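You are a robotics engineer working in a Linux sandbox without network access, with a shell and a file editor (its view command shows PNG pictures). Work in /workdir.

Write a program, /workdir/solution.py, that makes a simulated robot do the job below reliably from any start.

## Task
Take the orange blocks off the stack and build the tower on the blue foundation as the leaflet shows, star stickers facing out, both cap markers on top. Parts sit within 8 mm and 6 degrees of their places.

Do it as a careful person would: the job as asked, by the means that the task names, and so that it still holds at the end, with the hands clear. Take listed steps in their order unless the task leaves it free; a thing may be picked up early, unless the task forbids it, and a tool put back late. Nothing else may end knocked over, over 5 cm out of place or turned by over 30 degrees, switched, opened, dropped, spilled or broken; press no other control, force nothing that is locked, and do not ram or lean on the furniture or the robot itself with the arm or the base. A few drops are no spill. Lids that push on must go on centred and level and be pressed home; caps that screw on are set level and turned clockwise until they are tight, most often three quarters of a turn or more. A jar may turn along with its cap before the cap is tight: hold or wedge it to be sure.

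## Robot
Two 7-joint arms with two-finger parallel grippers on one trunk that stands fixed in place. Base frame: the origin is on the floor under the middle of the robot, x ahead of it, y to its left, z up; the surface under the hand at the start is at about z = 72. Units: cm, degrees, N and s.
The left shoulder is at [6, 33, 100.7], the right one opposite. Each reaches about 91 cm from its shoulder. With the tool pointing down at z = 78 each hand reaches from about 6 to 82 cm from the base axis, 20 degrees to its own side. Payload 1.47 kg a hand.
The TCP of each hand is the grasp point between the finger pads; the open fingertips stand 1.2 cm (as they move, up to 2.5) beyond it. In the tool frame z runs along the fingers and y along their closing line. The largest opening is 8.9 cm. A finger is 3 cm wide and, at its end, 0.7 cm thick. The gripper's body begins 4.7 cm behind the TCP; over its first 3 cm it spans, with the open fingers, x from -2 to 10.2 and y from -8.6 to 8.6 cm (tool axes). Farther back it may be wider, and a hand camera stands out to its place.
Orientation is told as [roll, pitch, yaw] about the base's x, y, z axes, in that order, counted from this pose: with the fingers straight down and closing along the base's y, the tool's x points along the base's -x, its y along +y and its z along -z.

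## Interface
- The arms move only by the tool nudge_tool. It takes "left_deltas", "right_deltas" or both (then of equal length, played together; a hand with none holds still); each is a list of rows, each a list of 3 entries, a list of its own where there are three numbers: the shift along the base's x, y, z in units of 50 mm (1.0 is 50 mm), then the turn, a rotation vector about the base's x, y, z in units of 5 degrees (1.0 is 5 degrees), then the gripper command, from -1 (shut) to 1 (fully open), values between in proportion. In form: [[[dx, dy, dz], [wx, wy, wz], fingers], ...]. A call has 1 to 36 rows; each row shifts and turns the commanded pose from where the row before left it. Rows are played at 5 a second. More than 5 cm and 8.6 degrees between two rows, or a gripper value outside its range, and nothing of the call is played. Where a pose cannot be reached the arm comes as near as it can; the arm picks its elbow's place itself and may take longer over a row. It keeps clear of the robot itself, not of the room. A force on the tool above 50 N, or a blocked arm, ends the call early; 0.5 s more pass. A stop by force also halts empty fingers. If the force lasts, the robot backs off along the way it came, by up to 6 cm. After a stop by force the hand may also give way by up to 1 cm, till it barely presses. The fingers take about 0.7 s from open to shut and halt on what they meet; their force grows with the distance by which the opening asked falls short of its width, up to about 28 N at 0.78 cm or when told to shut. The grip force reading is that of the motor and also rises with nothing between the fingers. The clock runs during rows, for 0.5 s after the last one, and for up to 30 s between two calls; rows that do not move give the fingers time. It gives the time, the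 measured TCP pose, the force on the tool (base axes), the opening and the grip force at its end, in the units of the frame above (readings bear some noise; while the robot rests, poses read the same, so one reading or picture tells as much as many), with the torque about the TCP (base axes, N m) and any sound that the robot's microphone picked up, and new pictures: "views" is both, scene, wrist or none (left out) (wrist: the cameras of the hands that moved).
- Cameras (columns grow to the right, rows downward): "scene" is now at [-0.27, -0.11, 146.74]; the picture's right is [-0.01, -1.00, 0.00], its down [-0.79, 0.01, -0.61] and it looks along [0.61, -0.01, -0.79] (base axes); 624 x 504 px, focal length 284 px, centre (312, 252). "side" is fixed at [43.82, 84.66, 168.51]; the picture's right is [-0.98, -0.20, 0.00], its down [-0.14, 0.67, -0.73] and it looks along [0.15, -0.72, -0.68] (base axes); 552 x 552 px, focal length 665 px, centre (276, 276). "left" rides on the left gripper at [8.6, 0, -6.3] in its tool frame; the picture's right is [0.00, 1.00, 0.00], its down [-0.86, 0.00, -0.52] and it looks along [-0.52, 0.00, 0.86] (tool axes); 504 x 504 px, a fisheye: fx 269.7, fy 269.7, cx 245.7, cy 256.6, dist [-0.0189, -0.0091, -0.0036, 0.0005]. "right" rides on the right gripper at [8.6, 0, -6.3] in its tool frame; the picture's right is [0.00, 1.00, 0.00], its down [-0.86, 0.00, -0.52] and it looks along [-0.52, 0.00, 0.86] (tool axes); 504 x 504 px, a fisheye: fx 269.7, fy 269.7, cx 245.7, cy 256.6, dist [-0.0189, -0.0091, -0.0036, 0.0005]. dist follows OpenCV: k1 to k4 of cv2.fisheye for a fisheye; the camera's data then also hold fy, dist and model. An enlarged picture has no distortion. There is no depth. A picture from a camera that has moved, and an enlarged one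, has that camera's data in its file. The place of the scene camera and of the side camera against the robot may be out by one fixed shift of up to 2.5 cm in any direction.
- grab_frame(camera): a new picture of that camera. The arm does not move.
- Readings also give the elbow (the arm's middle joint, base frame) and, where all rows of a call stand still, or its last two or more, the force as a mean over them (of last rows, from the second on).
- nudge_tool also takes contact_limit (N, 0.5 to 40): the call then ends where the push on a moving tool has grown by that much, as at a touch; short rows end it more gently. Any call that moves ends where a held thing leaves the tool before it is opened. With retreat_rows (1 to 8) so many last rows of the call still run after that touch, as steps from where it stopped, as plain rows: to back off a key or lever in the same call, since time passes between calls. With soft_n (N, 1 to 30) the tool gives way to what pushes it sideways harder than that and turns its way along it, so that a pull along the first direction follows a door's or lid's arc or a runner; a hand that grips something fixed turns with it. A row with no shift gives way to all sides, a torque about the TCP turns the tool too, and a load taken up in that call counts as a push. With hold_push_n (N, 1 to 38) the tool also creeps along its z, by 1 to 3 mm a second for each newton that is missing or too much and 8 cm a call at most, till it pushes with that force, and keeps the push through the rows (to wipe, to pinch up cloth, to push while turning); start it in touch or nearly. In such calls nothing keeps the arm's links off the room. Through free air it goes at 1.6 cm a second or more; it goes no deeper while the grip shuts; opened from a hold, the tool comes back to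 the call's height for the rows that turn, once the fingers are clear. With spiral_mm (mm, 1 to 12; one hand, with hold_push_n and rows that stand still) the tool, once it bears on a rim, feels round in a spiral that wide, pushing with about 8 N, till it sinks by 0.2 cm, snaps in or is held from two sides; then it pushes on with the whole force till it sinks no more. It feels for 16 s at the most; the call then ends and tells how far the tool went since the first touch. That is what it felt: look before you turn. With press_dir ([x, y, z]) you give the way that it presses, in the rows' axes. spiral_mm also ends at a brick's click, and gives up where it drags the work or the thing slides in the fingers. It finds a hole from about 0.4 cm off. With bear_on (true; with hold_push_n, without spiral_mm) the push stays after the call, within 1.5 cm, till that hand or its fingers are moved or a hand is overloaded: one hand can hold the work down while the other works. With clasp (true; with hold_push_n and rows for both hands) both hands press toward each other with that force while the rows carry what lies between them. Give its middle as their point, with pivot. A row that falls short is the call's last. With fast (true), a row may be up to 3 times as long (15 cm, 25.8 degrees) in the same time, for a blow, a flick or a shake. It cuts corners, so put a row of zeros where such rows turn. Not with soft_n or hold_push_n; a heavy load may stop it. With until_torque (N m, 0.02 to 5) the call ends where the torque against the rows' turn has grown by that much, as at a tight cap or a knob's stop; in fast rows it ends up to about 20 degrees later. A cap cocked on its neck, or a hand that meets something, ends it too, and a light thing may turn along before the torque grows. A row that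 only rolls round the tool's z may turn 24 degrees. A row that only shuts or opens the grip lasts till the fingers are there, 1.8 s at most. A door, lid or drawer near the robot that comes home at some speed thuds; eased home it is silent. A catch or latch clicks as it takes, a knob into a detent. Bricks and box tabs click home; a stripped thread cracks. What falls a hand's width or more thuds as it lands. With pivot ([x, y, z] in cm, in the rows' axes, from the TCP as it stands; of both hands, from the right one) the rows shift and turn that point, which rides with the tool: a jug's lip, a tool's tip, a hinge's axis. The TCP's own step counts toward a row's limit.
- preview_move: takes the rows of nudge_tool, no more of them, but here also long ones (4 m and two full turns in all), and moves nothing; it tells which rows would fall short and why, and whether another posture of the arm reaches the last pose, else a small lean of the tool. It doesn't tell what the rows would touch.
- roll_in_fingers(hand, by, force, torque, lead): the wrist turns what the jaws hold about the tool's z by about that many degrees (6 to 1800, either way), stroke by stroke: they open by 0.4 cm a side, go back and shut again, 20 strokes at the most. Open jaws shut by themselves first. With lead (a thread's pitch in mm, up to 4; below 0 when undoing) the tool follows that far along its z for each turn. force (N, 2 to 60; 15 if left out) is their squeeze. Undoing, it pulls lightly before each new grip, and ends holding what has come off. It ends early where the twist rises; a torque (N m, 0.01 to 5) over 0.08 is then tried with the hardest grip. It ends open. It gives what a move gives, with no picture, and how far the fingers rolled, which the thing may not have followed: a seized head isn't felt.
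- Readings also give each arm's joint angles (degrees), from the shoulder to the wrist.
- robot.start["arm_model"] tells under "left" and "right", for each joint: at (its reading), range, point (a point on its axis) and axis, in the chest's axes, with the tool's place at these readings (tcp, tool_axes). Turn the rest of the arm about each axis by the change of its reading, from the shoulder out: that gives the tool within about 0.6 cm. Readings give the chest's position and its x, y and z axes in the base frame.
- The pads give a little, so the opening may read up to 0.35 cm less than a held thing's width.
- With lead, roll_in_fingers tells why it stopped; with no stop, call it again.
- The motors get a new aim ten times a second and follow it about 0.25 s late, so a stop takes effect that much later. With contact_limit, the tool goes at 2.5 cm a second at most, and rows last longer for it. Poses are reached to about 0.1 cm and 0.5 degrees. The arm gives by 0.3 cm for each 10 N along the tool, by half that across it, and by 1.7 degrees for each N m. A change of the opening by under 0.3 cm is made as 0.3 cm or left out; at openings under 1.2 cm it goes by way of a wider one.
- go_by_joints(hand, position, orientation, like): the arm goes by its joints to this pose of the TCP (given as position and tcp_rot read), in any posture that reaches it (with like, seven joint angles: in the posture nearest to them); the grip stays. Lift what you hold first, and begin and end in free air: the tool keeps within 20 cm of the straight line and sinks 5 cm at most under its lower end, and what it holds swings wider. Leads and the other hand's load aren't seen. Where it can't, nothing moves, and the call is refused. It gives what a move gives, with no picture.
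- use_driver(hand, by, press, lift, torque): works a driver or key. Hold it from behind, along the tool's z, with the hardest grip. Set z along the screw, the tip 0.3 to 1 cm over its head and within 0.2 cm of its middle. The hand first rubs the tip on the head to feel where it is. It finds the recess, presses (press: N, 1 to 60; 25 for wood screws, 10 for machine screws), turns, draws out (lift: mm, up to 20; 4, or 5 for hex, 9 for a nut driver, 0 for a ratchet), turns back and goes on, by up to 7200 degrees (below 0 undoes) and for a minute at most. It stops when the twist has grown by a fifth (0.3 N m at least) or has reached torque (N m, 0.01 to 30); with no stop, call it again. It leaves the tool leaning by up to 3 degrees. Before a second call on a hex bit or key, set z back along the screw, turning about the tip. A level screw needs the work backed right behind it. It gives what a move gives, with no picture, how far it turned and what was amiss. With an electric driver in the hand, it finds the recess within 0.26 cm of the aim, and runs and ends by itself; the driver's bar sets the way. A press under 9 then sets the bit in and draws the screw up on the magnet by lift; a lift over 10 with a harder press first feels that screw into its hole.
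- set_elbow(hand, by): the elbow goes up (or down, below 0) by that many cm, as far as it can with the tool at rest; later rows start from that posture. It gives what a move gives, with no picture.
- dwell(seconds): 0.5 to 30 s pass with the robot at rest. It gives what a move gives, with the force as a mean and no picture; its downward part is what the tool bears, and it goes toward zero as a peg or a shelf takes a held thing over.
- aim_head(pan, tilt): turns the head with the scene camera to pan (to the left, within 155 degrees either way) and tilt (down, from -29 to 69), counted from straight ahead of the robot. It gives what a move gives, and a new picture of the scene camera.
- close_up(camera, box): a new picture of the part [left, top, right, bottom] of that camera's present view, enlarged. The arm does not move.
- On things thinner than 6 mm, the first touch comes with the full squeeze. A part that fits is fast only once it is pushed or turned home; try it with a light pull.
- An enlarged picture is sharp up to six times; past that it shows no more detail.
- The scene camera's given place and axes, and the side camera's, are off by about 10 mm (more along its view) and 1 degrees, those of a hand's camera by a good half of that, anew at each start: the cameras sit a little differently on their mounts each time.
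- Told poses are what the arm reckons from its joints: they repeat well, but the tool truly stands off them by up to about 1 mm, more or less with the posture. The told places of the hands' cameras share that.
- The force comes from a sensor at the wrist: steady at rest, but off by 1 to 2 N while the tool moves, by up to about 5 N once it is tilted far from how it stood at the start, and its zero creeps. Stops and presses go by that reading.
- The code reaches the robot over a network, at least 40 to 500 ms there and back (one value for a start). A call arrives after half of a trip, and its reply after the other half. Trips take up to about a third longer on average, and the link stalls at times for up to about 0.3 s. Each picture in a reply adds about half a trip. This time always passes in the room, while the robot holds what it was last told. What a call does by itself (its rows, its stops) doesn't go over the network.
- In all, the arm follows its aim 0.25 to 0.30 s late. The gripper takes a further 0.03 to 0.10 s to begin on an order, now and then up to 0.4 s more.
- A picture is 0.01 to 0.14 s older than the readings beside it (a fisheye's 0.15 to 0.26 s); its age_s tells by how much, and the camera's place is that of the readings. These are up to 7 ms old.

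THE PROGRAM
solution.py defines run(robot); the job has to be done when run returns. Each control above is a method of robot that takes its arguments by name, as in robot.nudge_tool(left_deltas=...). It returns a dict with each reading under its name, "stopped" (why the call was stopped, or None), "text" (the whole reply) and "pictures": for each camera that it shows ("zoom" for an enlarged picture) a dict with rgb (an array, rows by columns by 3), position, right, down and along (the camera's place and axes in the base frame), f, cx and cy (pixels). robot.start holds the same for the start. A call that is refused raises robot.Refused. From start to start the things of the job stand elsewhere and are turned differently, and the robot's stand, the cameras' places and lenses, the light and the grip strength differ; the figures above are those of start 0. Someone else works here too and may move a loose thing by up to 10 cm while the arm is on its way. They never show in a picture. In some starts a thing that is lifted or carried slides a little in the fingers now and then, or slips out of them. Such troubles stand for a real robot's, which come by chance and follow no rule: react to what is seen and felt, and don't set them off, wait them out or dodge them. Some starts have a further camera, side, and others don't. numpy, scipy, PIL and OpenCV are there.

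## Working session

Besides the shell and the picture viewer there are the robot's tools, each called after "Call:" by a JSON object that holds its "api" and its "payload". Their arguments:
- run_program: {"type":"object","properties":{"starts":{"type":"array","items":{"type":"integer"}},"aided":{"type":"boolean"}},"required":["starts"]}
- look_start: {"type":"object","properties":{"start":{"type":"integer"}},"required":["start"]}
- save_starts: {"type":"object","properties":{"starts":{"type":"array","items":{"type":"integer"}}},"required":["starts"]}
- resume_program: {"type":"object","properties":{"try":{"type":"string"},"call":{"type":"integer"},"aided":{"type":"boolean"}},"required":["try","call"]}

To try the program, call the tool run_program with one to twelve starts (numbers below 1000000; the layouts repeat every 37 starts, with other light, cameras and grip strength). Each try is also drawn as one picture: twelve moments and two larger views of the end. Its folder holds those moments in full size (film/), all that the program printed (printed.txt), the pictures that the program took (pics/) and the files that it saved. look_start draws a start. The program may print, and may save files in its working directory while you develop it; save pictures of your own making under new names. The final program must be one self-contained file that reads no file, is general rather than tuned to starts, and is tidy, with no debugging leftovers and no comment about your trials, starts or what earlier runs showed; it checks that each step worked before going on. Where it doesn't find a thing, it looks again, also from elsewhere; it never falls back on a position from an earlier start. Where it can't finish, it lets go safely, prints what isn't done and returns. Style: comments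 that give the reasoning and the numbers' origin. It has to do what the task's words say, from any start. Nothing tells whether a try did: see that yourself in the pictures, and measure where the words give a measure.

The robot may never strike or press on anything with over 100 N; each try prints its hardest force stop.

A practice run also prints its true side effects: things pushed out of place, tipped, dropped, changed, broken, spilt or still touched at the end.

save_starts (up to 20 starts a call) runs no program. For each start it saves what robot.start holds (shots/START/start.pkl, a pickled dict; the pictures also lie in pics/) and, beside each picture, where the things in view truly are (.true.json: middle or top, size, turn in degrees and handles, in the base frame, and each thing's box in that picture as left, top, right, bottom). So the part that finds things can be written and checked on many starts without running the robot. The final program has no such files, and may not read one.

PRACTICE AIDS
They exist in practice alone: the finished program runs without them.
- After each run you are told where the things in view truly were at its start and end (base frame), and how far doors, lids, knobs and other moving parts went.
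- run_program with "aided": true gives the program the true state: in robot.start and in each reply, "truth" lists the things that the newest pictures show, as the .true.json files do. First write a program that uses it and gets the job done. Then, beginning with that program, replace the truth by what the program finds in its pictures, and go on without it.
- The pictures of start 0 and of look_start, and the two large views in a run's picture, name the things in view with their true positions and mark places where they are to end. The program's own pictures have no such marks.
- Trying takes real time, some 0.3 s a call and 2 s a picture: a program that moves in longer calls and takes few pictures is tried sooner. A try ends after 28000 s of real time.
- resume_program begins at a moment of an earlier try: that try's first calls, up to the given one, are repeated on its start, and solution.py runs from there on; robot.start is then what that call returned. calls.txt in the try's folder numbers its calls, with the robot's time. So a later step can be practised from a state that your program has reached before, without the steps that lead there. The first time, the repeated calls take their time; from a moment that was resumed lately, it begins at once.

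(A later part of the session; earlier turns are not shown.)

```bash
cd /workdir && sed -n 520,960p solution.py
```

```text
            links[..., k, :, :] = links[..., k - 1, :, :] @ links[..., k, :, :]
        points = (links[..., :3, :3] @ self.points[..., None])[..., 0] + links[..., :3, 3]
        return links[..., 6, :, :] @ self.tool, points, (links[..., :3, :3] @ self.axes[..., None])[..., 0]

    def toward(self, angles, goals, free=np.ones(7)):
        """One step of least joint motion (in metres and radians, as the arm weighs them) for a stack of postures."""
        T, points, axes = self.forward(angles)
        miss = np.c_[(goals[..., :3, 3] - T[:, :3, 3]) / 100,
                     np.radians(turn_vector(goals[..., :3, :3] @ T[:, :3, :3].swapaxes(1, 2)))]
        effect = np.concatenate([np.cross(axes, T[:, None, :3, 3] - points) / 100, axes], -1) * free[:, None]
        damped = effect.swapaxes(1, 2) @ effect + 1e-5 * np.eye(6)
        step = np.degrees(effect @ np.linalg.solve(damped, miss[..., None]))[..., 0]
        return angles + step / np.maximum(abs(step).max(1, keepdims=True) / 20, 1)

    def postures(self, T, swings):
        """Postures that reach a pose with the elbow up, swung aside by each of these angles of the third joint."""
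        x, y = (T[:3, 3] - 20 * T[:3, 2] - self.points[0])[:2]           # about where the wrist is
        heading, mirror = np.degrees(np.arctan2(y, x)), np.sign(self.axes[0, 2])
        roll = wrap(heading - to_coordinates(T)[3] + 180)
        angles = np.array([(mirror * heading, 10, swing, 100, 0, 70, mirror * roll) for swing in swings])
        for _ in range(20):
            angles = self.toward(angles, T, np.array([1, 1, 0, 1, 1, 1, 1.0]))
        return wrap(angles)

    def balls(self, angles):
        """Balls round the elbow, forearm and wrist. The housings stand out 10 cm along their joints' axes."""
        _, points, axes = self.forward(angles)
        elbow, wrist = points[..., 3, :], points[..., 5, :]
        tube = wrist + np.sum((elbow - wrist) * axes[..., 4, :], -1, keepdims=True) * axes[..., 4, :]
        balls = [wrist + share * (end - wrist) for end in (elbow, tube) for share in (0.2, 0.4, 0.6, 0.8)]
        housings = ((elbow, 3), (0.75 * elbow + 0.25 * wrist, 3), (wrist, 5), (0.8 * wrist + 0.2 * tube, 5))
        balls += [point + side * axes[..., joint, :] for side in (-4, 4) for point, joint in housings]
        return np.stack(balls, -2), np.full(len(balls), 6.0)

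    def clear_between(self, first, last, obstacles):
        """Whether the hand and the links pass clear of things as all joints turn evenly between two postures."""
        angles = np.linspace(first, last, 25)[3:]          # wherever the arm is now, it may leave
        hand = apply(self.forward(angles)[0], hand_points(OPEN))
        return max(obstacles.lift_needed(hand, 1.5).max(), obstacles.lift_needed(*self.balls(angles)).max()) < 0

    def room(self, starts, poses, obstacles):
        """How freely the arm gets along closely spaced poses from each posture: 1 is ample, below 0 it fails."""
        angles = [starts]
        for T in poses:
            angles.append(self.toward(self.toward(angles[-1], T), T))
        angles = np.array(angles[1:])
        ends = np.minimum(angles - self.range[:, 0], self.range[:, 1] - angles).min((0, 2))
        miss = np.linalg.norm(self.forward(angles)[0][..., :3, 3] - poses[:, None, :3, 3], axis=-1).max(0)
        whirl = abs(np.diff(angles[..., ::2], axis=0)).max((0, 2))     # large near a singular posture
        clearance = -obstacles.lift_needed(*self.balls(angles)).max(0)
        return np.min([(ends - 3) / 15, (0.8 - miss) / 0.5, (20 - whirl) / 10, clearance / 4, np.ones(len(ends))], 0)

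    def posture(self, poses, obstacles):
        """The best posture from which to go along these poses, and its room."""
        swings = np.arange(-60, 61, 15)
        starts = self.postures(poses[0], swings)
        room = self.room(starts, poses, obstacles)
        best = np.argmax(room - abs(swings) / 300)
        return starts[best], room[best]


# ---------------------------------------------------------------- moving an arm

OPEN = 8.9                       # the largest opening of the jaws
BRISK, STEADY, SLOW = 4.0, 3.0, 0.8      # cm per row: empty, carrying, and close to things


class Arm:
    """One arm, with its latest readings."""

    def __init__(self, robot, hand):
        self.robot, self.hand, self.reach = robot, hand, Reach(robot.start, hand)
        self.load = self.held = None     # the part in the fingers, and its pose in the tool frame
        self.note(robot.start)
        self.aim = self.T            # the commanded pose, from which the next rows count
        self.opening = OPEN          # the commanded opening

    def note(self, reply):
        tilt = Rotation.from_euler('xyz', reply[f'{self.hand}_tcp_rot'], degrees=True).as_matrix()
        self.T = pose(tilt @ DOWN, reply[f'{self.hand}_position'])
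        self.gap = reply[f'{self.hand}_finger_gap']
        self.angles = np.array(reply[f'{self.hand}_joint angles'], float)
        if self.load:
            self.load.T = self.T @ self.held

    def settle(self, aim):
        """The tool scatters round its aim by 0.1 cm and 0.5 degrees; only a clear miss is taken over in full."""
        distance, angle = difference(aim, self.T)
        self.aim = between(aim, self.T, 1.0 if distance > 0.5 or angle > 2 else 0.25)

    def play(self, poses, **options):
        """One call through the given poses. Returns why it was stopped, or None."""
        poses = [self.aim, *poses]
        fingers = float(np.clip(2 * self.opening / OPEN - 1, -1, 1))
        rows = [[((B[:3, 3] - A[:3, 3]) / 5).tolist(), (turn_vector(B[:3, :3] @ A[:3, :3].T) / 5).tolist(), fingers]
                for A, B in itertools.pairwise(poses)]
        try:
            reply = self.robot.nudge_tool(**{f'{self.hand}_deltas': rows}, **options)
        except self.robot.Refused as why:
            raise Trouble(f'the {self.hand} arm refused a move: {why}') from why
        self.note(reply)
        aim = poses[-1]
        if reply['stopped']:         # the command then stays where the tool got to on its way
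            passed = [between(A, B, share) for A, B in itertools.pairwise(poses) for share in np.linspace(0, 1, 9)]
            aim = min(passed, key=lambda P: np.dot(difference(P, self.T), (1, 0.3)))
        self.settle(aim)
        if self.load and (self.gap < CAP_WALL / 2 or 'left the tool' in (reply['stopped'] or '')):
            kind, self.load = self.load.kind, None
            raise Trouble(f'a {kind} slipped out of the {self.hand} hand')
        return reply['stopped']

    def through(self, poses):
        """One call through free air."""
        stopped = self.play(poses)
        if stopped:
            raise Trouble(f'the {self.hand} arm was stopped: {stopped}')
        distance, angle = difference(self.T, poses[-1])
        if distance > 1.5 or angle > 4:
            raise Trouble(f'the {self.hand} arm fell short by {distance:.1f} cm and {angle:.0f} degrees')

    def follow(self, path, speed):
        for piece in timed(path, speed):
            self.through(piece[1:])

    def swing(self, angles):
        """Goes by the joints to a posture. Returns whether it got there."""
        goal = self.reach.joints.forward(angles)[0]
        try:
            reply = self.robot.go_by_joints(
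                hand=self.hand, position=goal[:3, 3].tolist(), like=angles.tolist(),
                orientation=Rotation.from_matrix(goal[:3, :3] @ DOWN).as_euler('xyz', degrees=True).tolist())
        except self.robot.Refused:
            return False
        self.note(reply)
        self.settle(goal)
        return not reply['stopped']

    def legs(self, goals, step):
        """Poses along straight legs from the commanded pose through the goals."""
        poses = []
        for A, B in itertools.pairwise([self.aim, *goals]):
            count = int(max(np.multiply(difference(A, B), (1, 0.5))) / step) + 1
            poses += [between(A, B, k / count) for k in range(1, count + 1)]
        return poses if len(poses) <= 36 else self.legs(goals, 1.2 * step)

    def feel(self, goals, force):
        """Goes through nearby poses and stops at a touch of that force. Returns why it stopped, or None."""
        return self.play(self.legs(goals, 0.45), contact_limit=force)     # guarded rows go 0.5 cm at most

    def glide(self, goals, speed=SLOW):
        """Goes through nearby poses in free air."""
        self.through(self.legs(goals, speed))

    def jaws(self, opening):
        self.opening = opening
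        self.play([self.aim] * 2)    # the first row lasts till the fingers are there, the second lets them settle

    def set_down(self):
        """Lowers the load, if there is one, till it bears on whatever is below, and opens the jaws a little."""
        if self.load:
            with contextlib.suppress(Trouble):
                self.feel([raised(self.aim, TABLE - self.aim[2, 3])], 5)
            self.load = None
            self.jaws(min(self.gap + 2.5, OPEN))


# ---------------------------------------------------------------- pictures

# What a pixel shows. PALE is a dull orange, as under a highlight; BLIND is the robot itself or the lens's rim.
OTHER, ORANGE, BLUE, PURPLE, RED, DARK, PALE, BLIND = range(8)
COLOUR = {'block': ORANGE, 'cap': PURPLE, 'foundation': BLUE, 'stack': RED, 'leaflet': OTHER}


def classify(rgb):
    """The colour class of each pixel. Wood has the blocks' hue but at most two thirds of their saturation."""
    hue, saturation, value = cv2.split(cv2.cvtColor(cv2.blur(rgb, (3, 3)), cv2.COLOR_RGB2HSV))
    vivid = saturation > 0.93 - (value - 40) * 0.0018        # dark pixels need more: wood too is richer in the shade
    return np.select([(hue > 195) & (hue < 242) & (saturation > 0.35) & (value > 24),
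                      (hue >= 240) & (hue < 348) & (saturation * value > 7.5) & (value > 16),     # pale in a glare
                      value < 32,
                      (hue > 17) & (hue < 45) & vivid,
                      ((hue <= 17) | (hue > 345)) & (saturation > 0.45),
                      (hue > 17) & (hue < 28) & (saturation > 0.3) & (value > 150)],
                     [BLUE, PURPLE, DARK, ORANGE, RED, PALE], OTHER).astype(np.uint8)


def hand_boxes(gap):
    """Boxes round the fingers, their links, the gripper's body and the wrist, in the tool frame."""
    spans = [((-2.4, 2.4), (-5.4, 5.4), (-12, -4.3)), ((-5.5, 10.5), (-5, 5), (-30, -9))]
    for side in (-1, 1):
        spans += [((-1.8, 1.8), side * (gap / 2 + np.array([-0.2, 1.6])), (-3.5, fingertip(gap) + 0.3)),
                  ((-1.8, 1.8), side * (gap / 2 + np.array([-0.6, 3.4])), (-7, -2.0))]
    spans = np.array(spans)
    return spans.mean(2), abs(np.diff(spans)[..., 0]) / 2


def enter(T, boxes, origin, rays):
    """How far each ray goes till it enters one of the boxes (middles, half sizes) at pose T; infinite if it misses."""
    middles, halves = boxes
    origin, rays = (origin - T[:3, 3]) @ T[:3, :3], np.float32(rays @ T[:3, :3])
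    line, size = middles[0] - origin, np.linalg.norm(abs(middles - middles[0]) + halves, axis=1).max()
    toward = np.maximum(rays @ line, 0) ** 2 > line @ line - size ** 2
    aimed = rays[toward, None] + np.float32(1e-9)
    middle, half = np.float32(middles - origin) / aimed, np.float32(halves) / abs(aimed)
    near, far = (middle - half).max(2), (middle + half).min(2)
    distance = np.full(len(rays), np.inf)
    distance[toward] = np.where((near < far) & (near > 0), near, np.inf).min(1)
    return distance


def cast(parts, origin, rays):
    """How far each ray goes till it meets one of the parts, and that part's colour."""
    distances = np.array([np.full(len(rays), np.inf)] + [enter(part.T, part.boxes(), origin, rays) for part in parts])
    return distances.min(0), np.array([OTHER] + [COLOUR[part.kind] for part in parts])[distances.argmin(0)]


class Camera:
    """A hand's fisheye camera: its lens, and how it sits on its mount."""

    def __init__(self, picture):
        self.focal, self.centre = np.float32([picture['f'], picture['fy']]), np.float32([picture['cx'], picture['cy']])
        self.angles = np.linspace(0, 1.4, 200)                # radians off the axis ...
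        self.radii = self.angles * np.polyval([*picture['dist'][::-1], 1], self.angles ** 2)    # ... and in the picture
        self.size = picture['rgb'].shape[1::-1]
        # Maps of a whole picture are worked out for every other row and column only.
        self.coarse = self.rays(grid(*(np.arange(0.5, n, 2) for n in self.size[::-1]))[:, ::-1])
        self.mount = np.eye(4)       # from the told place to the true one

    def rays(self, pixels):
        flat = (pixels - self.centre) / self.focal
        radius = np.linalg.norm(flat, axis=-1, keepdims=True) + 1e-9
        angle = np.interp(radius, self.radii, self.angles)
        return np.concatenate([flat / radius * np.sin(angle), np.cos(angle)], -1)

    def pixels(self, points):
        aside = np.hypot(points[..., 0], points[..., 1]) + 1e-9
        radius = np.interp(np.arctan2(aside, points[..., 2]), self.angles, self.radii)
        return points[..., :2] * (radius / aside)[..., None] * self.focal + self.centre

    def filled(self, values):
        """A map of the whole picture from values for the coarse rays."""
        return cv2.resize(np.float32(values).reshape(self.size[1] // 2, -1), self.size, interpolation=cv2.INTER_NEAREST)

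    def index(self, pixels):
        """Rows and columns of pixels; those off the picture become its blind corner."""
        columns, rows = np.moveaxis(np.int32(pixels + 0.5), -1, 0)
        inside = (columns > 0) & (rows > 0) & (columns < self.size[0]) & (rows < self.size[1])
        return rows * inside, columns * inside


class View:
    """One picture of a hand camera, with the camera's pose (x right, y down, z along its view)."""
    FIELD = np.radians(62)           # the lens's black rim begins this far off its axis

    def __init__(self, picture, camera, arm, other):
        self.camera = camera
        self.slack = 0.06            # the cm and degrees by which an arm may stand off its told pose
        axes = Rotation.from_matrix(np.transpose([picture[axis] for axis in ('right', 'down', 'along')]))
        self.T = pose(axes.as_matrix(), picture['position']) @ camera.mount
        self.rgb = np.float32(picture['rgb'])
        self.smooth = cv2.GaussianBlur(self.rgb, (0, 0), 0.9)
        self.grain = np.median(np.linalg.norm(np.diff(self.smooth, axis=0), axis=2))      # the slope on a plain surface
        self.classes = classify(self.rgb)
        links, radii = other.reach.joints.balls(other.angles)
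        hidden = camera.coarse[:, 2] < np.cos(self.FIELD)
        for T, boxes in ((arm.T, hand_boxes(arm.gap)), (other.T, hand_boxes(other.gap)),
                         (np.eye(4), (links, np.outer(radii, [0.8] * 3)))):
            hidden |= np.isfinite(enter(T, boxes, self.T[:3, 3], camera.coarse @ self.T[:3, :3].T))
        self.classes[camera.filled(hidden) > 0] = BLIND

    def project(self, points):
        return self.camera.pixels((points - self.T[:3, 3]) @ self.T[:3, :3])

    def classes_at(self, pixels):
        return self.classes[self.camera.index(pixels)]

    def render(self, parts):
        """Maps of the distance and the colour of the part that each pixel should show."""
        return map(self.camera.filled, cast(parts, self.T[:3, 3], self.camera.coarse @ self.T[:3, :3].T))


# ---------------------------------------------------------------- fitting the known shapes to pictures

STICKER_END, STICKER_WRAP = 1.2, 1.75    # the sticker stops this short of a block's ends, and laps over its top
STUD_TOP = 4.85
SHADING = 0.3                            # the trust in an edge that shows by its shading alone
EDGE = np.dtype([('point', float, 3), ('along', float, 3), ('faces', float, (2, 3)), ('radius', float),
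                 ('colour', int), ('trust', float)])


def box_edges(middle, half, radius, corner, colour, trust):
    """Points 1 cm apart on a box's edges, up to its round corners. Each lies on the axis of the edge's rounding."""
    rows = []
    for axis, signs in itertools.product(range(3), grid([-1, 1], [-1, 1])):
        along, faces = np.eye(3)[axis], np.delete(np.eye(3), axis, 0) * signs[:, None]
        reach = max(half[axis] - corner, 0)
        rows += [(middle + faces.sum(0) * (np.array(half) - radius) + along * s, along, faces, radius, colour, trust)
                 for s in np.linspace(-reach, reach, int(2 * reach) + 2)]
    return np.array(rows, EDGE)


def upper(edges):
    return edges[edges['faces'][:, 1, 2] > 0]


def drawn(edges):
    """The edges round a box's top as lines on its surface, which show from any side."""
    lines = upper(edges)
    lines['faces'][:, 1] = lines['faces'][:, 0]
    return lines


def edges_of(kind, starred):
    """All edges of a kind of part. The roundings of its edges and corners (cm) are read off enlarged pictures."""
    half, colour = np.array(BODY[kind]) / 2, COLOUR[kind]
    middle = half * (0, 0, 1)
    if kind in ('block', 'cap'):
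        edges = box_edges(middle, half, 0.4 if kind == 'block' else 0.6, 0.9, colour, 1.0)
    else:                            # a plate's sides are black, so its colour ends all round its top
        edges = drawn(box_edges(middle, half - (0.08, 0.08, 0), 0.0, 2.0, colour, 1.0))
    if kind == 'cap':                # its mouth shows only as a shadow's edge
        mouth = box_edges(middle, half - (CAP_WALL, CAP_WALL, 0), 0.0, 0.7, OTHER, 1.0)
        edges = np.concatenate([edges, drawn(mouth)])
    if kind in ('block', 'cap'):     # so do the sockets, once a part has fallen over
        socket = np.array([SOCKET, SOCKET, 0]) / 2
        edges = np.concatenate([edges] + [drawn(box_edges(hole, socket, 0.0, 1.0, OTHER, 1.0))
                                          for hole in Part(kind, None).sockets()])
    if starred:                      # on the sticker's side the orange ends where the sticker laps over the top
        lap = drawn(box_edges(middle, half - (STICKER_END, STICKER_WRAP, 0), 0.0, 0.5, colour, 0.7))
        bare = (edges['faces'][:, :, 1] >= 0).all(1) | (edges['radius'] == 0)
        edges = np.concatenate([edges[bare], lap[lap['faces'][:, 0, 1] < 0]])
    stud = np.array([STUD_TOP, STUD_TOP, STUD_HEIGHT]) / 2
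    return np.concatenate([edges] + [upper(box_edges(foot + stud * (0, 0, 1), stud, 0.4, 1.1, colour, 0.7))
                                     for foot in Part(kind, None).studs()])


EDGES = {(kind, starred): edges_of(kind, starred) for kind in BODY for starred in (False, True)}
# An edge point as found in a view: the plane through the camera that touches it, the cm that a pixel spans there,
# the trust in this find, and the trust that a clean find would have had.
MARK = np.dtype([('point', float, 3), ('radius', float), ('normal', float, 3), ('pixel_size', float),
                 ('trust', float), ('hoped', float)])


def outline(view, part, parts):
    """The edges of a part that show in a view: each with its pixel, its outward way there, and what lies behind it."""
    edges = EDGES[part.kind, part.starred]
    origin = apply(inverse(part.T), [view.T[:3, 3]])[0]
    out = np.cross(edges['along'], edges['point'] - origin)
    out /= np.linalg.norm(out, axis=1, keepdims=True) + 1e-9
    facing = np.einsum('nk,nfk->nf', out, edges['faces'])
    out *= np.sign(facing.sum(1, keepdims=True))
    points = apply(part.T, edges['point'] + out * edges['radius'][:, None])
    pixels = view.project(points)
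    height = (origin[2] - edges['point'][:, 2]) * np.where(edges['point'][:, 2] > 0, 1, -1)     # over a line's face
    shown = (facing.prod(1) > 0) & ((edges['radius'] > 0) | (height > 1))
    shown &= view.classes_at(pixels) != BLIND
    edges, points, pixels, out = edges[shown], points[shown], pixels[shown], out[shown] @ part.T[:3, :3].T
    rays = points + 0.35 * out - view.T[:3, 3]                # rays that pass just outside the edges
    distance = np.linalg.norm(rays, axis=1)
    reached, behind = cast(parts, view.T[:3, 3], rays / distance[:, None])
    tangent = view.project(points + 0.05 * edges['along'] @ part.T[:3, :3].T) - pixels
    across = tangent[:, ::-1] * (1, -1) / (np.linalg.norm(tangent, axis=1, keepdims=True) + 1e-9)
    across *= np.sign(np.sum(across * (view.project(points + 0.05 * out) - pixels), 1, keepdims=True))
    alike = np.where(edges['radius'] > 0, behind == edges['colour'], edges['colour'] == OTHER)
    joint = alike & (edges['faces'][:, 1, 2] < 0)             # the joint between two layers hardly shows
    shown = (reached > distance - 1.0) & ~joint
    return edges[shown], pixels[shown], across[shown], distance[shown], alike[shown]


def measure(view, part, parts, reach):
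    """Looks for a part's edges in a view, within reach (cm) of where they should be.

    An edge is the steepest change of colour where the part's colour ends. Before something of the same colour
    only the shading changes, which is trusted less. Each find is a plane through the camera that touches the edge.
    """
    edges, pixels, across, distance, alike = outline(view, part, parts)
    if not len(edges):
        return np.zeros(0, MARK)
    pixel_size = distance / view.camera.focal[0]
    step = np.maximum(reach / pixel_size / 10, 0.7)
    steps = np.arange(-15, 16)
    line = pixels[:, None] + (step[:, None] * steps)[..., None] * across[:, None]
    classes = view.classes_at(line)
    profile = cv2.remap(view.smooth, np.float32(line), None, cv2.INTER_LINEAR)
    slope = np.linalg.norm(np.gradient(profile, axis=1), axis=2)
    own = classes == edges['colour'][:, None]
    foreign = ~own & (classes != BLIND) & ((classes != PALE) | (edges['colour'][:, None] != ORANGE))
    side = np.array([0, 1, 1, 1, 0, 0, 0, 0, 0, 0, 0]) / 3
    ends = ndimage.correlate1d(1.0 * own, side, 1) * ndimage.correlate1d(1.0 * foreign, side[::-1], 1) > 0.6
    trust = np.where(ends & ~alike[:, None], 1, SHADING)
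    peaks = (slope == ndimage.maximum_filter1d(slope, 3, 1)) & (abs(steps) <= 10)
    peaks &= slope > (1 + 2 * view.grain) * np.sqrt(step[:, None])          # well above the picture's grain
    peaks &= ~ndimage.maximum_filter1d(classes == BLIND, 5, 1)
    strength = peaks * np.sqrt(slope) * trust * (1 - 0.005 * steps ** 2)
    best = np.clip(strength.argmax(1), 1, len(steps) - 2)
    before, peak, after = np.take_along_axis(slope, best[:, None] + (-1, 0, 1), 1).T
    offset = step * (steps[best] + np.clip((before - after) / (2 * (before - 2 * peak + after) - 1e-6), -0.5, 0.5))
    found = pixels + offset[:, None] * across
    rays = view.camera.rays(found)
    normal = np.cross(rays, edges['along'] @ part.T[:3, :3].T @ view.T[:3, :3])
    normal *= np.sign(np.sum(normal * (view.camera.rays(found + across) - rays), 1, keepdims=True))
    marks = np.zeros(len(edges), MARK)
    marks['point'], marks['radius'], marks['pixel_size'] = edges['point'], edges['radius'], pixel_size
    marks['normal'] = normal / (np.linalg.norm(normal, axis=1, keepdims=True) + 1e-9)
    marks['hoped'] = edges['trust'] * np.where(alike, SHADING, 1)
    marks['trust'] = edges['trust'] * (trust * peaks)[np.arange(len(best)), best]
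    return marks


def misses(view, part, marks):
    """By how much (cm) the part stands out beyond each found edge, and the edge's point and normal in the room."""
    points, normals = apply(part.T, marks['point']), marks['normal'] @ view.T[:3, :3].T
    return np.sum((points - view.T[:3, 3]) * normals, 1) + marks['radius'], points, normals


class Freedom:
    """Leave for some parts or views to move, by about these cm and degrees along and about the axes of a frame.

    Without a frame each moves in its own, as all views of one camera do when it sits off on its mount.
    """

    def __init__(self, things, spread, frame=None):
        self.things, self.spread, self.frame = things, np.array(spread, float), frame
        self.amount = np.zeros(6)    # in units of the spread

    def motion(self):
        change = self.amount * self.spread
        return pose(turn(change[3:]), change[:3])

    def effect(self, thing):
        """The shift and turn about the room's origin that one unit of each amount gives the thing."""
        frame = thing.T if self.frame is None else self.frame
        axes = frame[:3, :3]
        effect = np.block([[axes, np.cross(frame[:3, 3], axes.T).T], [np.zeros((3, 3)), axes]])
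        return effect * self.spread * np.repeat([1, np.pi / 180], 3)


def adjust(pairs, parts, freedoms, reaches):
    """Uses the freedoms to lay the fitted parts' edges on those in the views, looking less far round each time."""
    first = {thing: thing.T for freedom in freedoms for thing in freedom.things}
    for reach in reaches:
```

```bash
cd /workdir && cat src/50_job.py
```

```text
# ---------------------------------------------------------------- the job

def tool_pose(arm, x, y, z, camera_side, lean):
    """The left hand with its camera to that side (a bearing) and its fingers leaning that way; the right mirrors it."""
    side = np.sign(arm.reach.shoulder[1])
    return pose(turn([0, 0, side * camera_side + 180]) @ turn([0, lean, 0]) @ DOWN, (x, side * y, z))


PARKED = (34, 44, 126, -60, 45)          # out of the other arm's way, with the middle of the table in view
# High views of the whole table. The hand turns widely between them, which shows how its camera sits.
ROUND = (PARKED, (42, 44, 124, 120, 0), (44, 44, 124, 0, 35), (44, 16, 124, -40, 40), (46, 8, 124, -90, 0))
OTHER_ROUND = ((30, 52, 124, -30, 35), (52, 42, 124, -70, 40), (58, 30, 124, 30, 25), (56, 10, 124, -60, 20),
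               (36, 18, 124, 0, 15))
SLIDE_PER_GAP = 4.0                      # the stud's taper: the jaws close by 1 mm as it slides out by 4 mm
MOST_CARRIES = 45                        # twelve parts, with ample room for relays and mishaps


class Job:
    def __init__(self, robot):
        self.arms = {hand: Arm(robot, hand) for hand in HANDS}
        self.world = World()
        self.eyes = Eyes(robot, self.world, self.arms)
        self.planner = Planner(self.world, {hand: arm.reach for hand, arm in self.arms.items()})
        self.rounds = itertools.cycle((ROUND, OTHER_ROUND))
        self.missing = []            # things that the latest survey did not find; each survey seeks them anew

    # ---- getting about

    def other(self, arm):
        return self.arms[other_hand(arm.hand)]

    def go(self, arm, goal):
        """Takes an empty hand to a pose along a free path."""
        if max(difference(arm.aim, goal)) > 1:
            hand, obstacles = hand_points(arm.opening), self.world.obstacles()
            path = arm.reach.route(arm.angles, arm.aim, goal, hand, obstacles, *EMPTY_ROOM)
            if path is None:
                raise Trouble(f'the {arm.hand} hand has no free path')
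            arm.follow(path, BRISK)

    def rise(self, arm):
        """Takes an empty hand up over everything; where no path seems free, by feeling its way."""
        perch = arm.reach.perch(arm.aim, self.world.obstacles())
        try:
            self.go(arm, perch)
        except Trouble:
            arm.feel([perch], 10)

    def travel(self, arm, goal, posture=None):
        """Takes an empty hand up, over by its joints, and down to a pose, so that it arrives in a chosen posture."""
        obstacles, joints = self.world.obstacles(), arm.reach.joints
        self.rise(arm)
        if posture is None:
            posture = joints.postures(arm.reach.perch(goal, obstacles), [0])[0]
        home = joints.postures(tool_pose(arm, 42, 36, 128, 0, 0), [0])[0]
        # A wide swing can be refused, as the tool would stray too far from the straight line; smaller ones are not.
        for stops in ([posture], [(arm.angles + posture) / 2, posture], [home, posture]):
            if all(joints.clear_between(arm.angles, stop, obstacles) and arm.swing(stop) for stop in stops):
                return self.go(arm, goal)
        raise Trouble(f'the {arm.hand} arm cannot change its posture')

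    def park(self, arm):
        goal = tool_pose(arm, *PARKED)
        if max(difference(arm.aim, goal)) > 3:
            self.travel(arm, goal)

    def viewpoint(self, arm, T):
        """From just off a part, the hand backs away along its fingers to see more of it, as far as there is room."""
        poses = shifted([T] * 3, np.outer((4.5, 3.0, 1.5), -T[:3, 2]))
        good = (arm.reach.spare(poses) > 0) & arm.reach.clear(poses, body_points(OPEN), self.world.obstacles(), 1.0)
        return poses[good.argmax()] if good.any() else T

    # ---- looking

    def look_round(self, places):
        views = []
        for arm in self.arms.values():
            self.park(self.other(arm))
            if arm.opening < OPEN:
                self.rise(arm)
                arm.jaws(OPEN)
            for place in places:
                with contextlib.suppress(Trouble):           # the other views will do
                    self.travel(arm, tool_pose(arm, *place))
                    views.append(self.eyes.look(arm))
        return views

    def survey(self, doubtful=()):
        """Looks over the whole table, and again from other places while something does not show."""
        self.missing += doubtful
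        for places in itertools.islice(self.rounds, 3):
            views = self.look_round(places)
            self.missing = self.eyes.review(views, self.missing) if self.eyes.calibrated else self.eyes.discover(views)
            if not self.missing:
                break
        self.planner.recount()
        for part in self.missing:
            print(f'A {part.kind} is nowhere to be seen.')
        if not self.eyes.calibrated or any(part.kind not in GRIPS for part in self.missing):
            raise GiveUp('the kit was not found')
        self.world.note_walls()

    def look_close(self, arm):
        """Views from a hand and from the parked one. Only the first tells exactly where things are for that hand."""
        views = [self.eyes.look(arm), self.eyes.look(self.other(arm))]
        views[1].slack *= 8
        return views

    # ---- one carry

    def confirm(self, views, part):
        """Measures a thing from near by. Returns whether it is still where it was."""
        expected = part.T
        if not self.eyes.confirm(views, part):
            raise Trouble(f'the {part.kind} does not show where it should')
        return near(expected, part.T, 1.5, 8)

    def approach(self, arm, carry):
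        """Brings the open hand near the part and measures it. Returns whether it lies the way up that was planned."""
        part, grip = carry.part, carry.grip
        self.park(self.other(arm))
        self.rise(arm)
        arm.opening = grip['opening']
        self.travel(arm, self.viewpoint(arm, stand_off(part.T, grip)), carry.posture)
        if abs(arm.gap - arm.opening) > 0.3:
            arm.jaws(arm.opening)
        views = self.look_close(arm)
        if not self.confirm(views, part):
            raise Trouble(f'the {part.kind} has been moved')
        measured = part.T
        if carry.rough:              # only from so near can a cap's mouth be told surely from its socket
            self.eyes.turn_right(views, part)
        if not near(measured, part.T, 1.5, 8):
            self.world.settle(part)
            return False
        return True

    def take(self, arm, carry):
        """Grips the part and lifts it clear."""
        part, grip = carry.part, carry.grip
        touched = arm.feel([stand_off(part.T, grip), part.T @ grip['T']], 7)
        if not touched:
            arm.jaws(0)
        if touched or abs(arm.gap - grip['width']) > 0.45:
            arm.jaws(grip['opening'])
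            arm.glide([stand_off(part.T, grip)])
            raise Trouble(f'the grip on a {part.kind} failed')
        sidestep, first_gap = self.planner.sidestep(part, part.T), arm.gap
        arm.load, arm.held, part.plate = part, inverse(arm.T) @ part.T, None
        arm.glide([raised(arm.aim, grip['lift'])])
        if carry.rough:
            arm.held = inverse(carry.hold['T'])
        else:
            slide = SLIDE_PER_GAP * max(first_gap - arm.gap, 0)
            arm.held = inverse(arm.T) @ raised(part.T, -slide)
            arm.glide([raised(arm.aim, slide), shifted(arm.aim, sidestep + (0, 0, slide))])

    def bring(self, arm, carry, spot):
        """Carries the load to just beside and over the spot."""
        hover, hull, obstacles = self.planner.errand(carry, arm.held, spot)
        if near(arm.aim, hover, 4, 8):
            return arm.glide([hover])
        paths = (arm.reach.route(arm.angles, arm.aim, hover, hull, obstacles, margin, 1.5) for margin in MARGINS)
        path = next((path for path in paths if path is not None), None)
        if path is None:
            raise Trouble(f'the {carry.part.kind} has no free path')
        arm.follow(path, STEADY)

    def seat(self, arm, carry, spot):
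        """Measures the load and its spot, and lowers it by touch till it sits down."""
        part = carry.part
        # A socket takes a stud from 6 mm off. Should it ride on the stud twice all the same, places round it are tried.
        for offset in ((0, 0), (0, 0), (0.8, 0), (-0.8, 0), (0, 0.8), (0, -0.8)):
            self.bring(arm, carry, spot)
            views = self.look_close(arm)
            still = not spot.plate or self.confirm(views, spot.plate)
            if not self.eyes.check_grip(views, arm):
                raise Trouble(f'the {part.kind} has turned in the fingers')
            if not still and not self.planner.within_reach(carry, spot):
                raise Trouble(f'the {spot.plate.kind} has been moved out of reach')
            if still:
                goal = shifted(spot.released() @ inverse(arm.held), spot.seated()[:3, :2] @ offset)
                touched = arm.feel([raised(goal, HOVER), raised(goal, -2)], 5)
                height = arm.T[2, 3] - goal[2, 3]
                if touched and height < STUD_HEIGHT / 2:
                    return
                arm.glide([raised(arm.aim, max(HOVER - height, 1))])
        raise Trouble(f'the {part.kind} does not sit down')

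    def nudge_home(self, arm, spot):
        """A block that came in tipped may hang on the far stud below it, and then it leans 1.5 cm toward the robot.

        The back of the far finger pushes its near stud outward, and stops 0.7 cm short of a block that sits.
        """
        outward = np.sign(spot.tip) * spot.seated()[:3, 0]
        corners = apply(arm.aim, grid([-1.5, 1.5], [-OPEN / 2 - 0.7, OPEN / 2 + 0.7], [fingertip(OPEN)]))
        aim = spot.seated()[:3, 3] + (0, 0, LAYER + 1.0) - outward * ((PITCH + STUD_WIDTH) / 2 + 0.7)
        end = shifted(arm.aim, aim - corners[np.argmax(corners @ (outward - (0, 0, 1)))])
        start = shifted(end, -2.5 * outward)
        arm.glide([raised(start, UNSEAT)], 1.2)
        arm.feel([start, end], 4)
        arm.glide([raised(start, UNSEAT)], 1.2)

    def let_go(self, arm, hold, spot):
        part, arm.load = arm.load, None
        arm.jaws(OPEN if spot.tip else hold['opening'])
        spot.receive(part)
        off = shifted(arm.aim, (part.T if spot.tip else spot.released())[:3, :3] @ hold['off'])
        if spot.tip:
            arm.glide([off])
            self.nudge_home(arm, spot)
        arm.glide([off, self.viewpoint(arm, off)], 1.2)

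    def put(self, arm, carry, spot):
        """Sets the load down on a spot, lets go, and checks how it stands."""
        if carry.rough:
            self.bring(arm, carry, spot)
            arm.feel([spot.released() @ carry.hold['T']], 4)
            return self.let_go(arm, carry.hold, spot)
        self.seat(arm, carry, spot)
        self.let_go(arm, carry.hold, spot)
        if not self.confirm(self.look_close(arm), carry.part) or (spot.slot and not spot.slot.holds(carry.part)):
            raise Trouble(f'the {carry.part.kind} does not stand as it should')

    def unload(self, arm, carry, origin):
        """Sets a load down that can't go on: on a free spot if there is a way, else gently on whatever is below."""
        for spot in itertools.islice(self.planner.refuges(carry, origin), 4):
            if arm.load:
                with contextlib.suppress(Trouble):
                    self.put(arm, carry, spot)
        arm.set_down()

    def carry_out(self, carry):
        """Makes one carry, and then looks over the whole table if anything is in doubt or a step is finished."""
        arm, part, plates = self.arms[carry.hand], carry.part, (self.world.stack, self.world.foundation)
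        origin = [] if part.astray() else [Spot(part.plate, inverse(part.plate.T) @ part.T if part.plate else part.T)]
        step, doubtful = self.planner.open_step(), [part] if carry.rough else []
        try:
            if not self.approach(arm, carry):
                return
            self.take(arm, carry)
            self.put(arm, carry, carry.spot)
        except Trouble as trouble:
            print(f'Looking again, as {trouble}.')
            doubtful = [part]
            if arm.load:
                self.unload(arm, carry, origin)
        self.planner.tried[part] = self.planner.tried[part] + [carry] if doubtful else []
        # A close view suits the hand that took it, but its errors of a millimetre or two must not add up.
        for plate in filter(self.world.unmoved, plates):
            self.world.move(plate, self.world.surveyed[plate])
        if doubtful or step is not self.planner.open_step() or not all(map(self.world.unmoved, plates)):
            self.survey(doubtful)

    def build(self):
        """Works till a look over the whole table shows the finished tower, or leaves no way to go on."""
        self.survey()
        for _ in range(MOST_CARRIES):
            if self.planner.open_step() is None:
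                return
            carry = self.planner.next_carry()
            if carry is None:
                self.survey()
                carry = self.planner.next_carry()
            if carry is None:
                return
            self.carry_out(carry)

    def stand_down(self):
        """Empties both hands, takes them clear of the work, and tells how far the job got."""
        for arm in self.arms.values():
            with contextlib.suppress(Trouble):
                arm.set_down()
                self.park(arm)
        undone = [slot.name for slot in self.planner.slots if not slot.part]
        print('Not done: ' + '; '.join(undone) + '.' if undone else 'The tower stands as the leaflet shows.')


def run(robot):
    job = Job(robot)
    try:
        job.build()
    except (GiveUp, Trouble) as why:
        print(f'Stopping, as {why}.')
    finally:
        job.stand_down()
```

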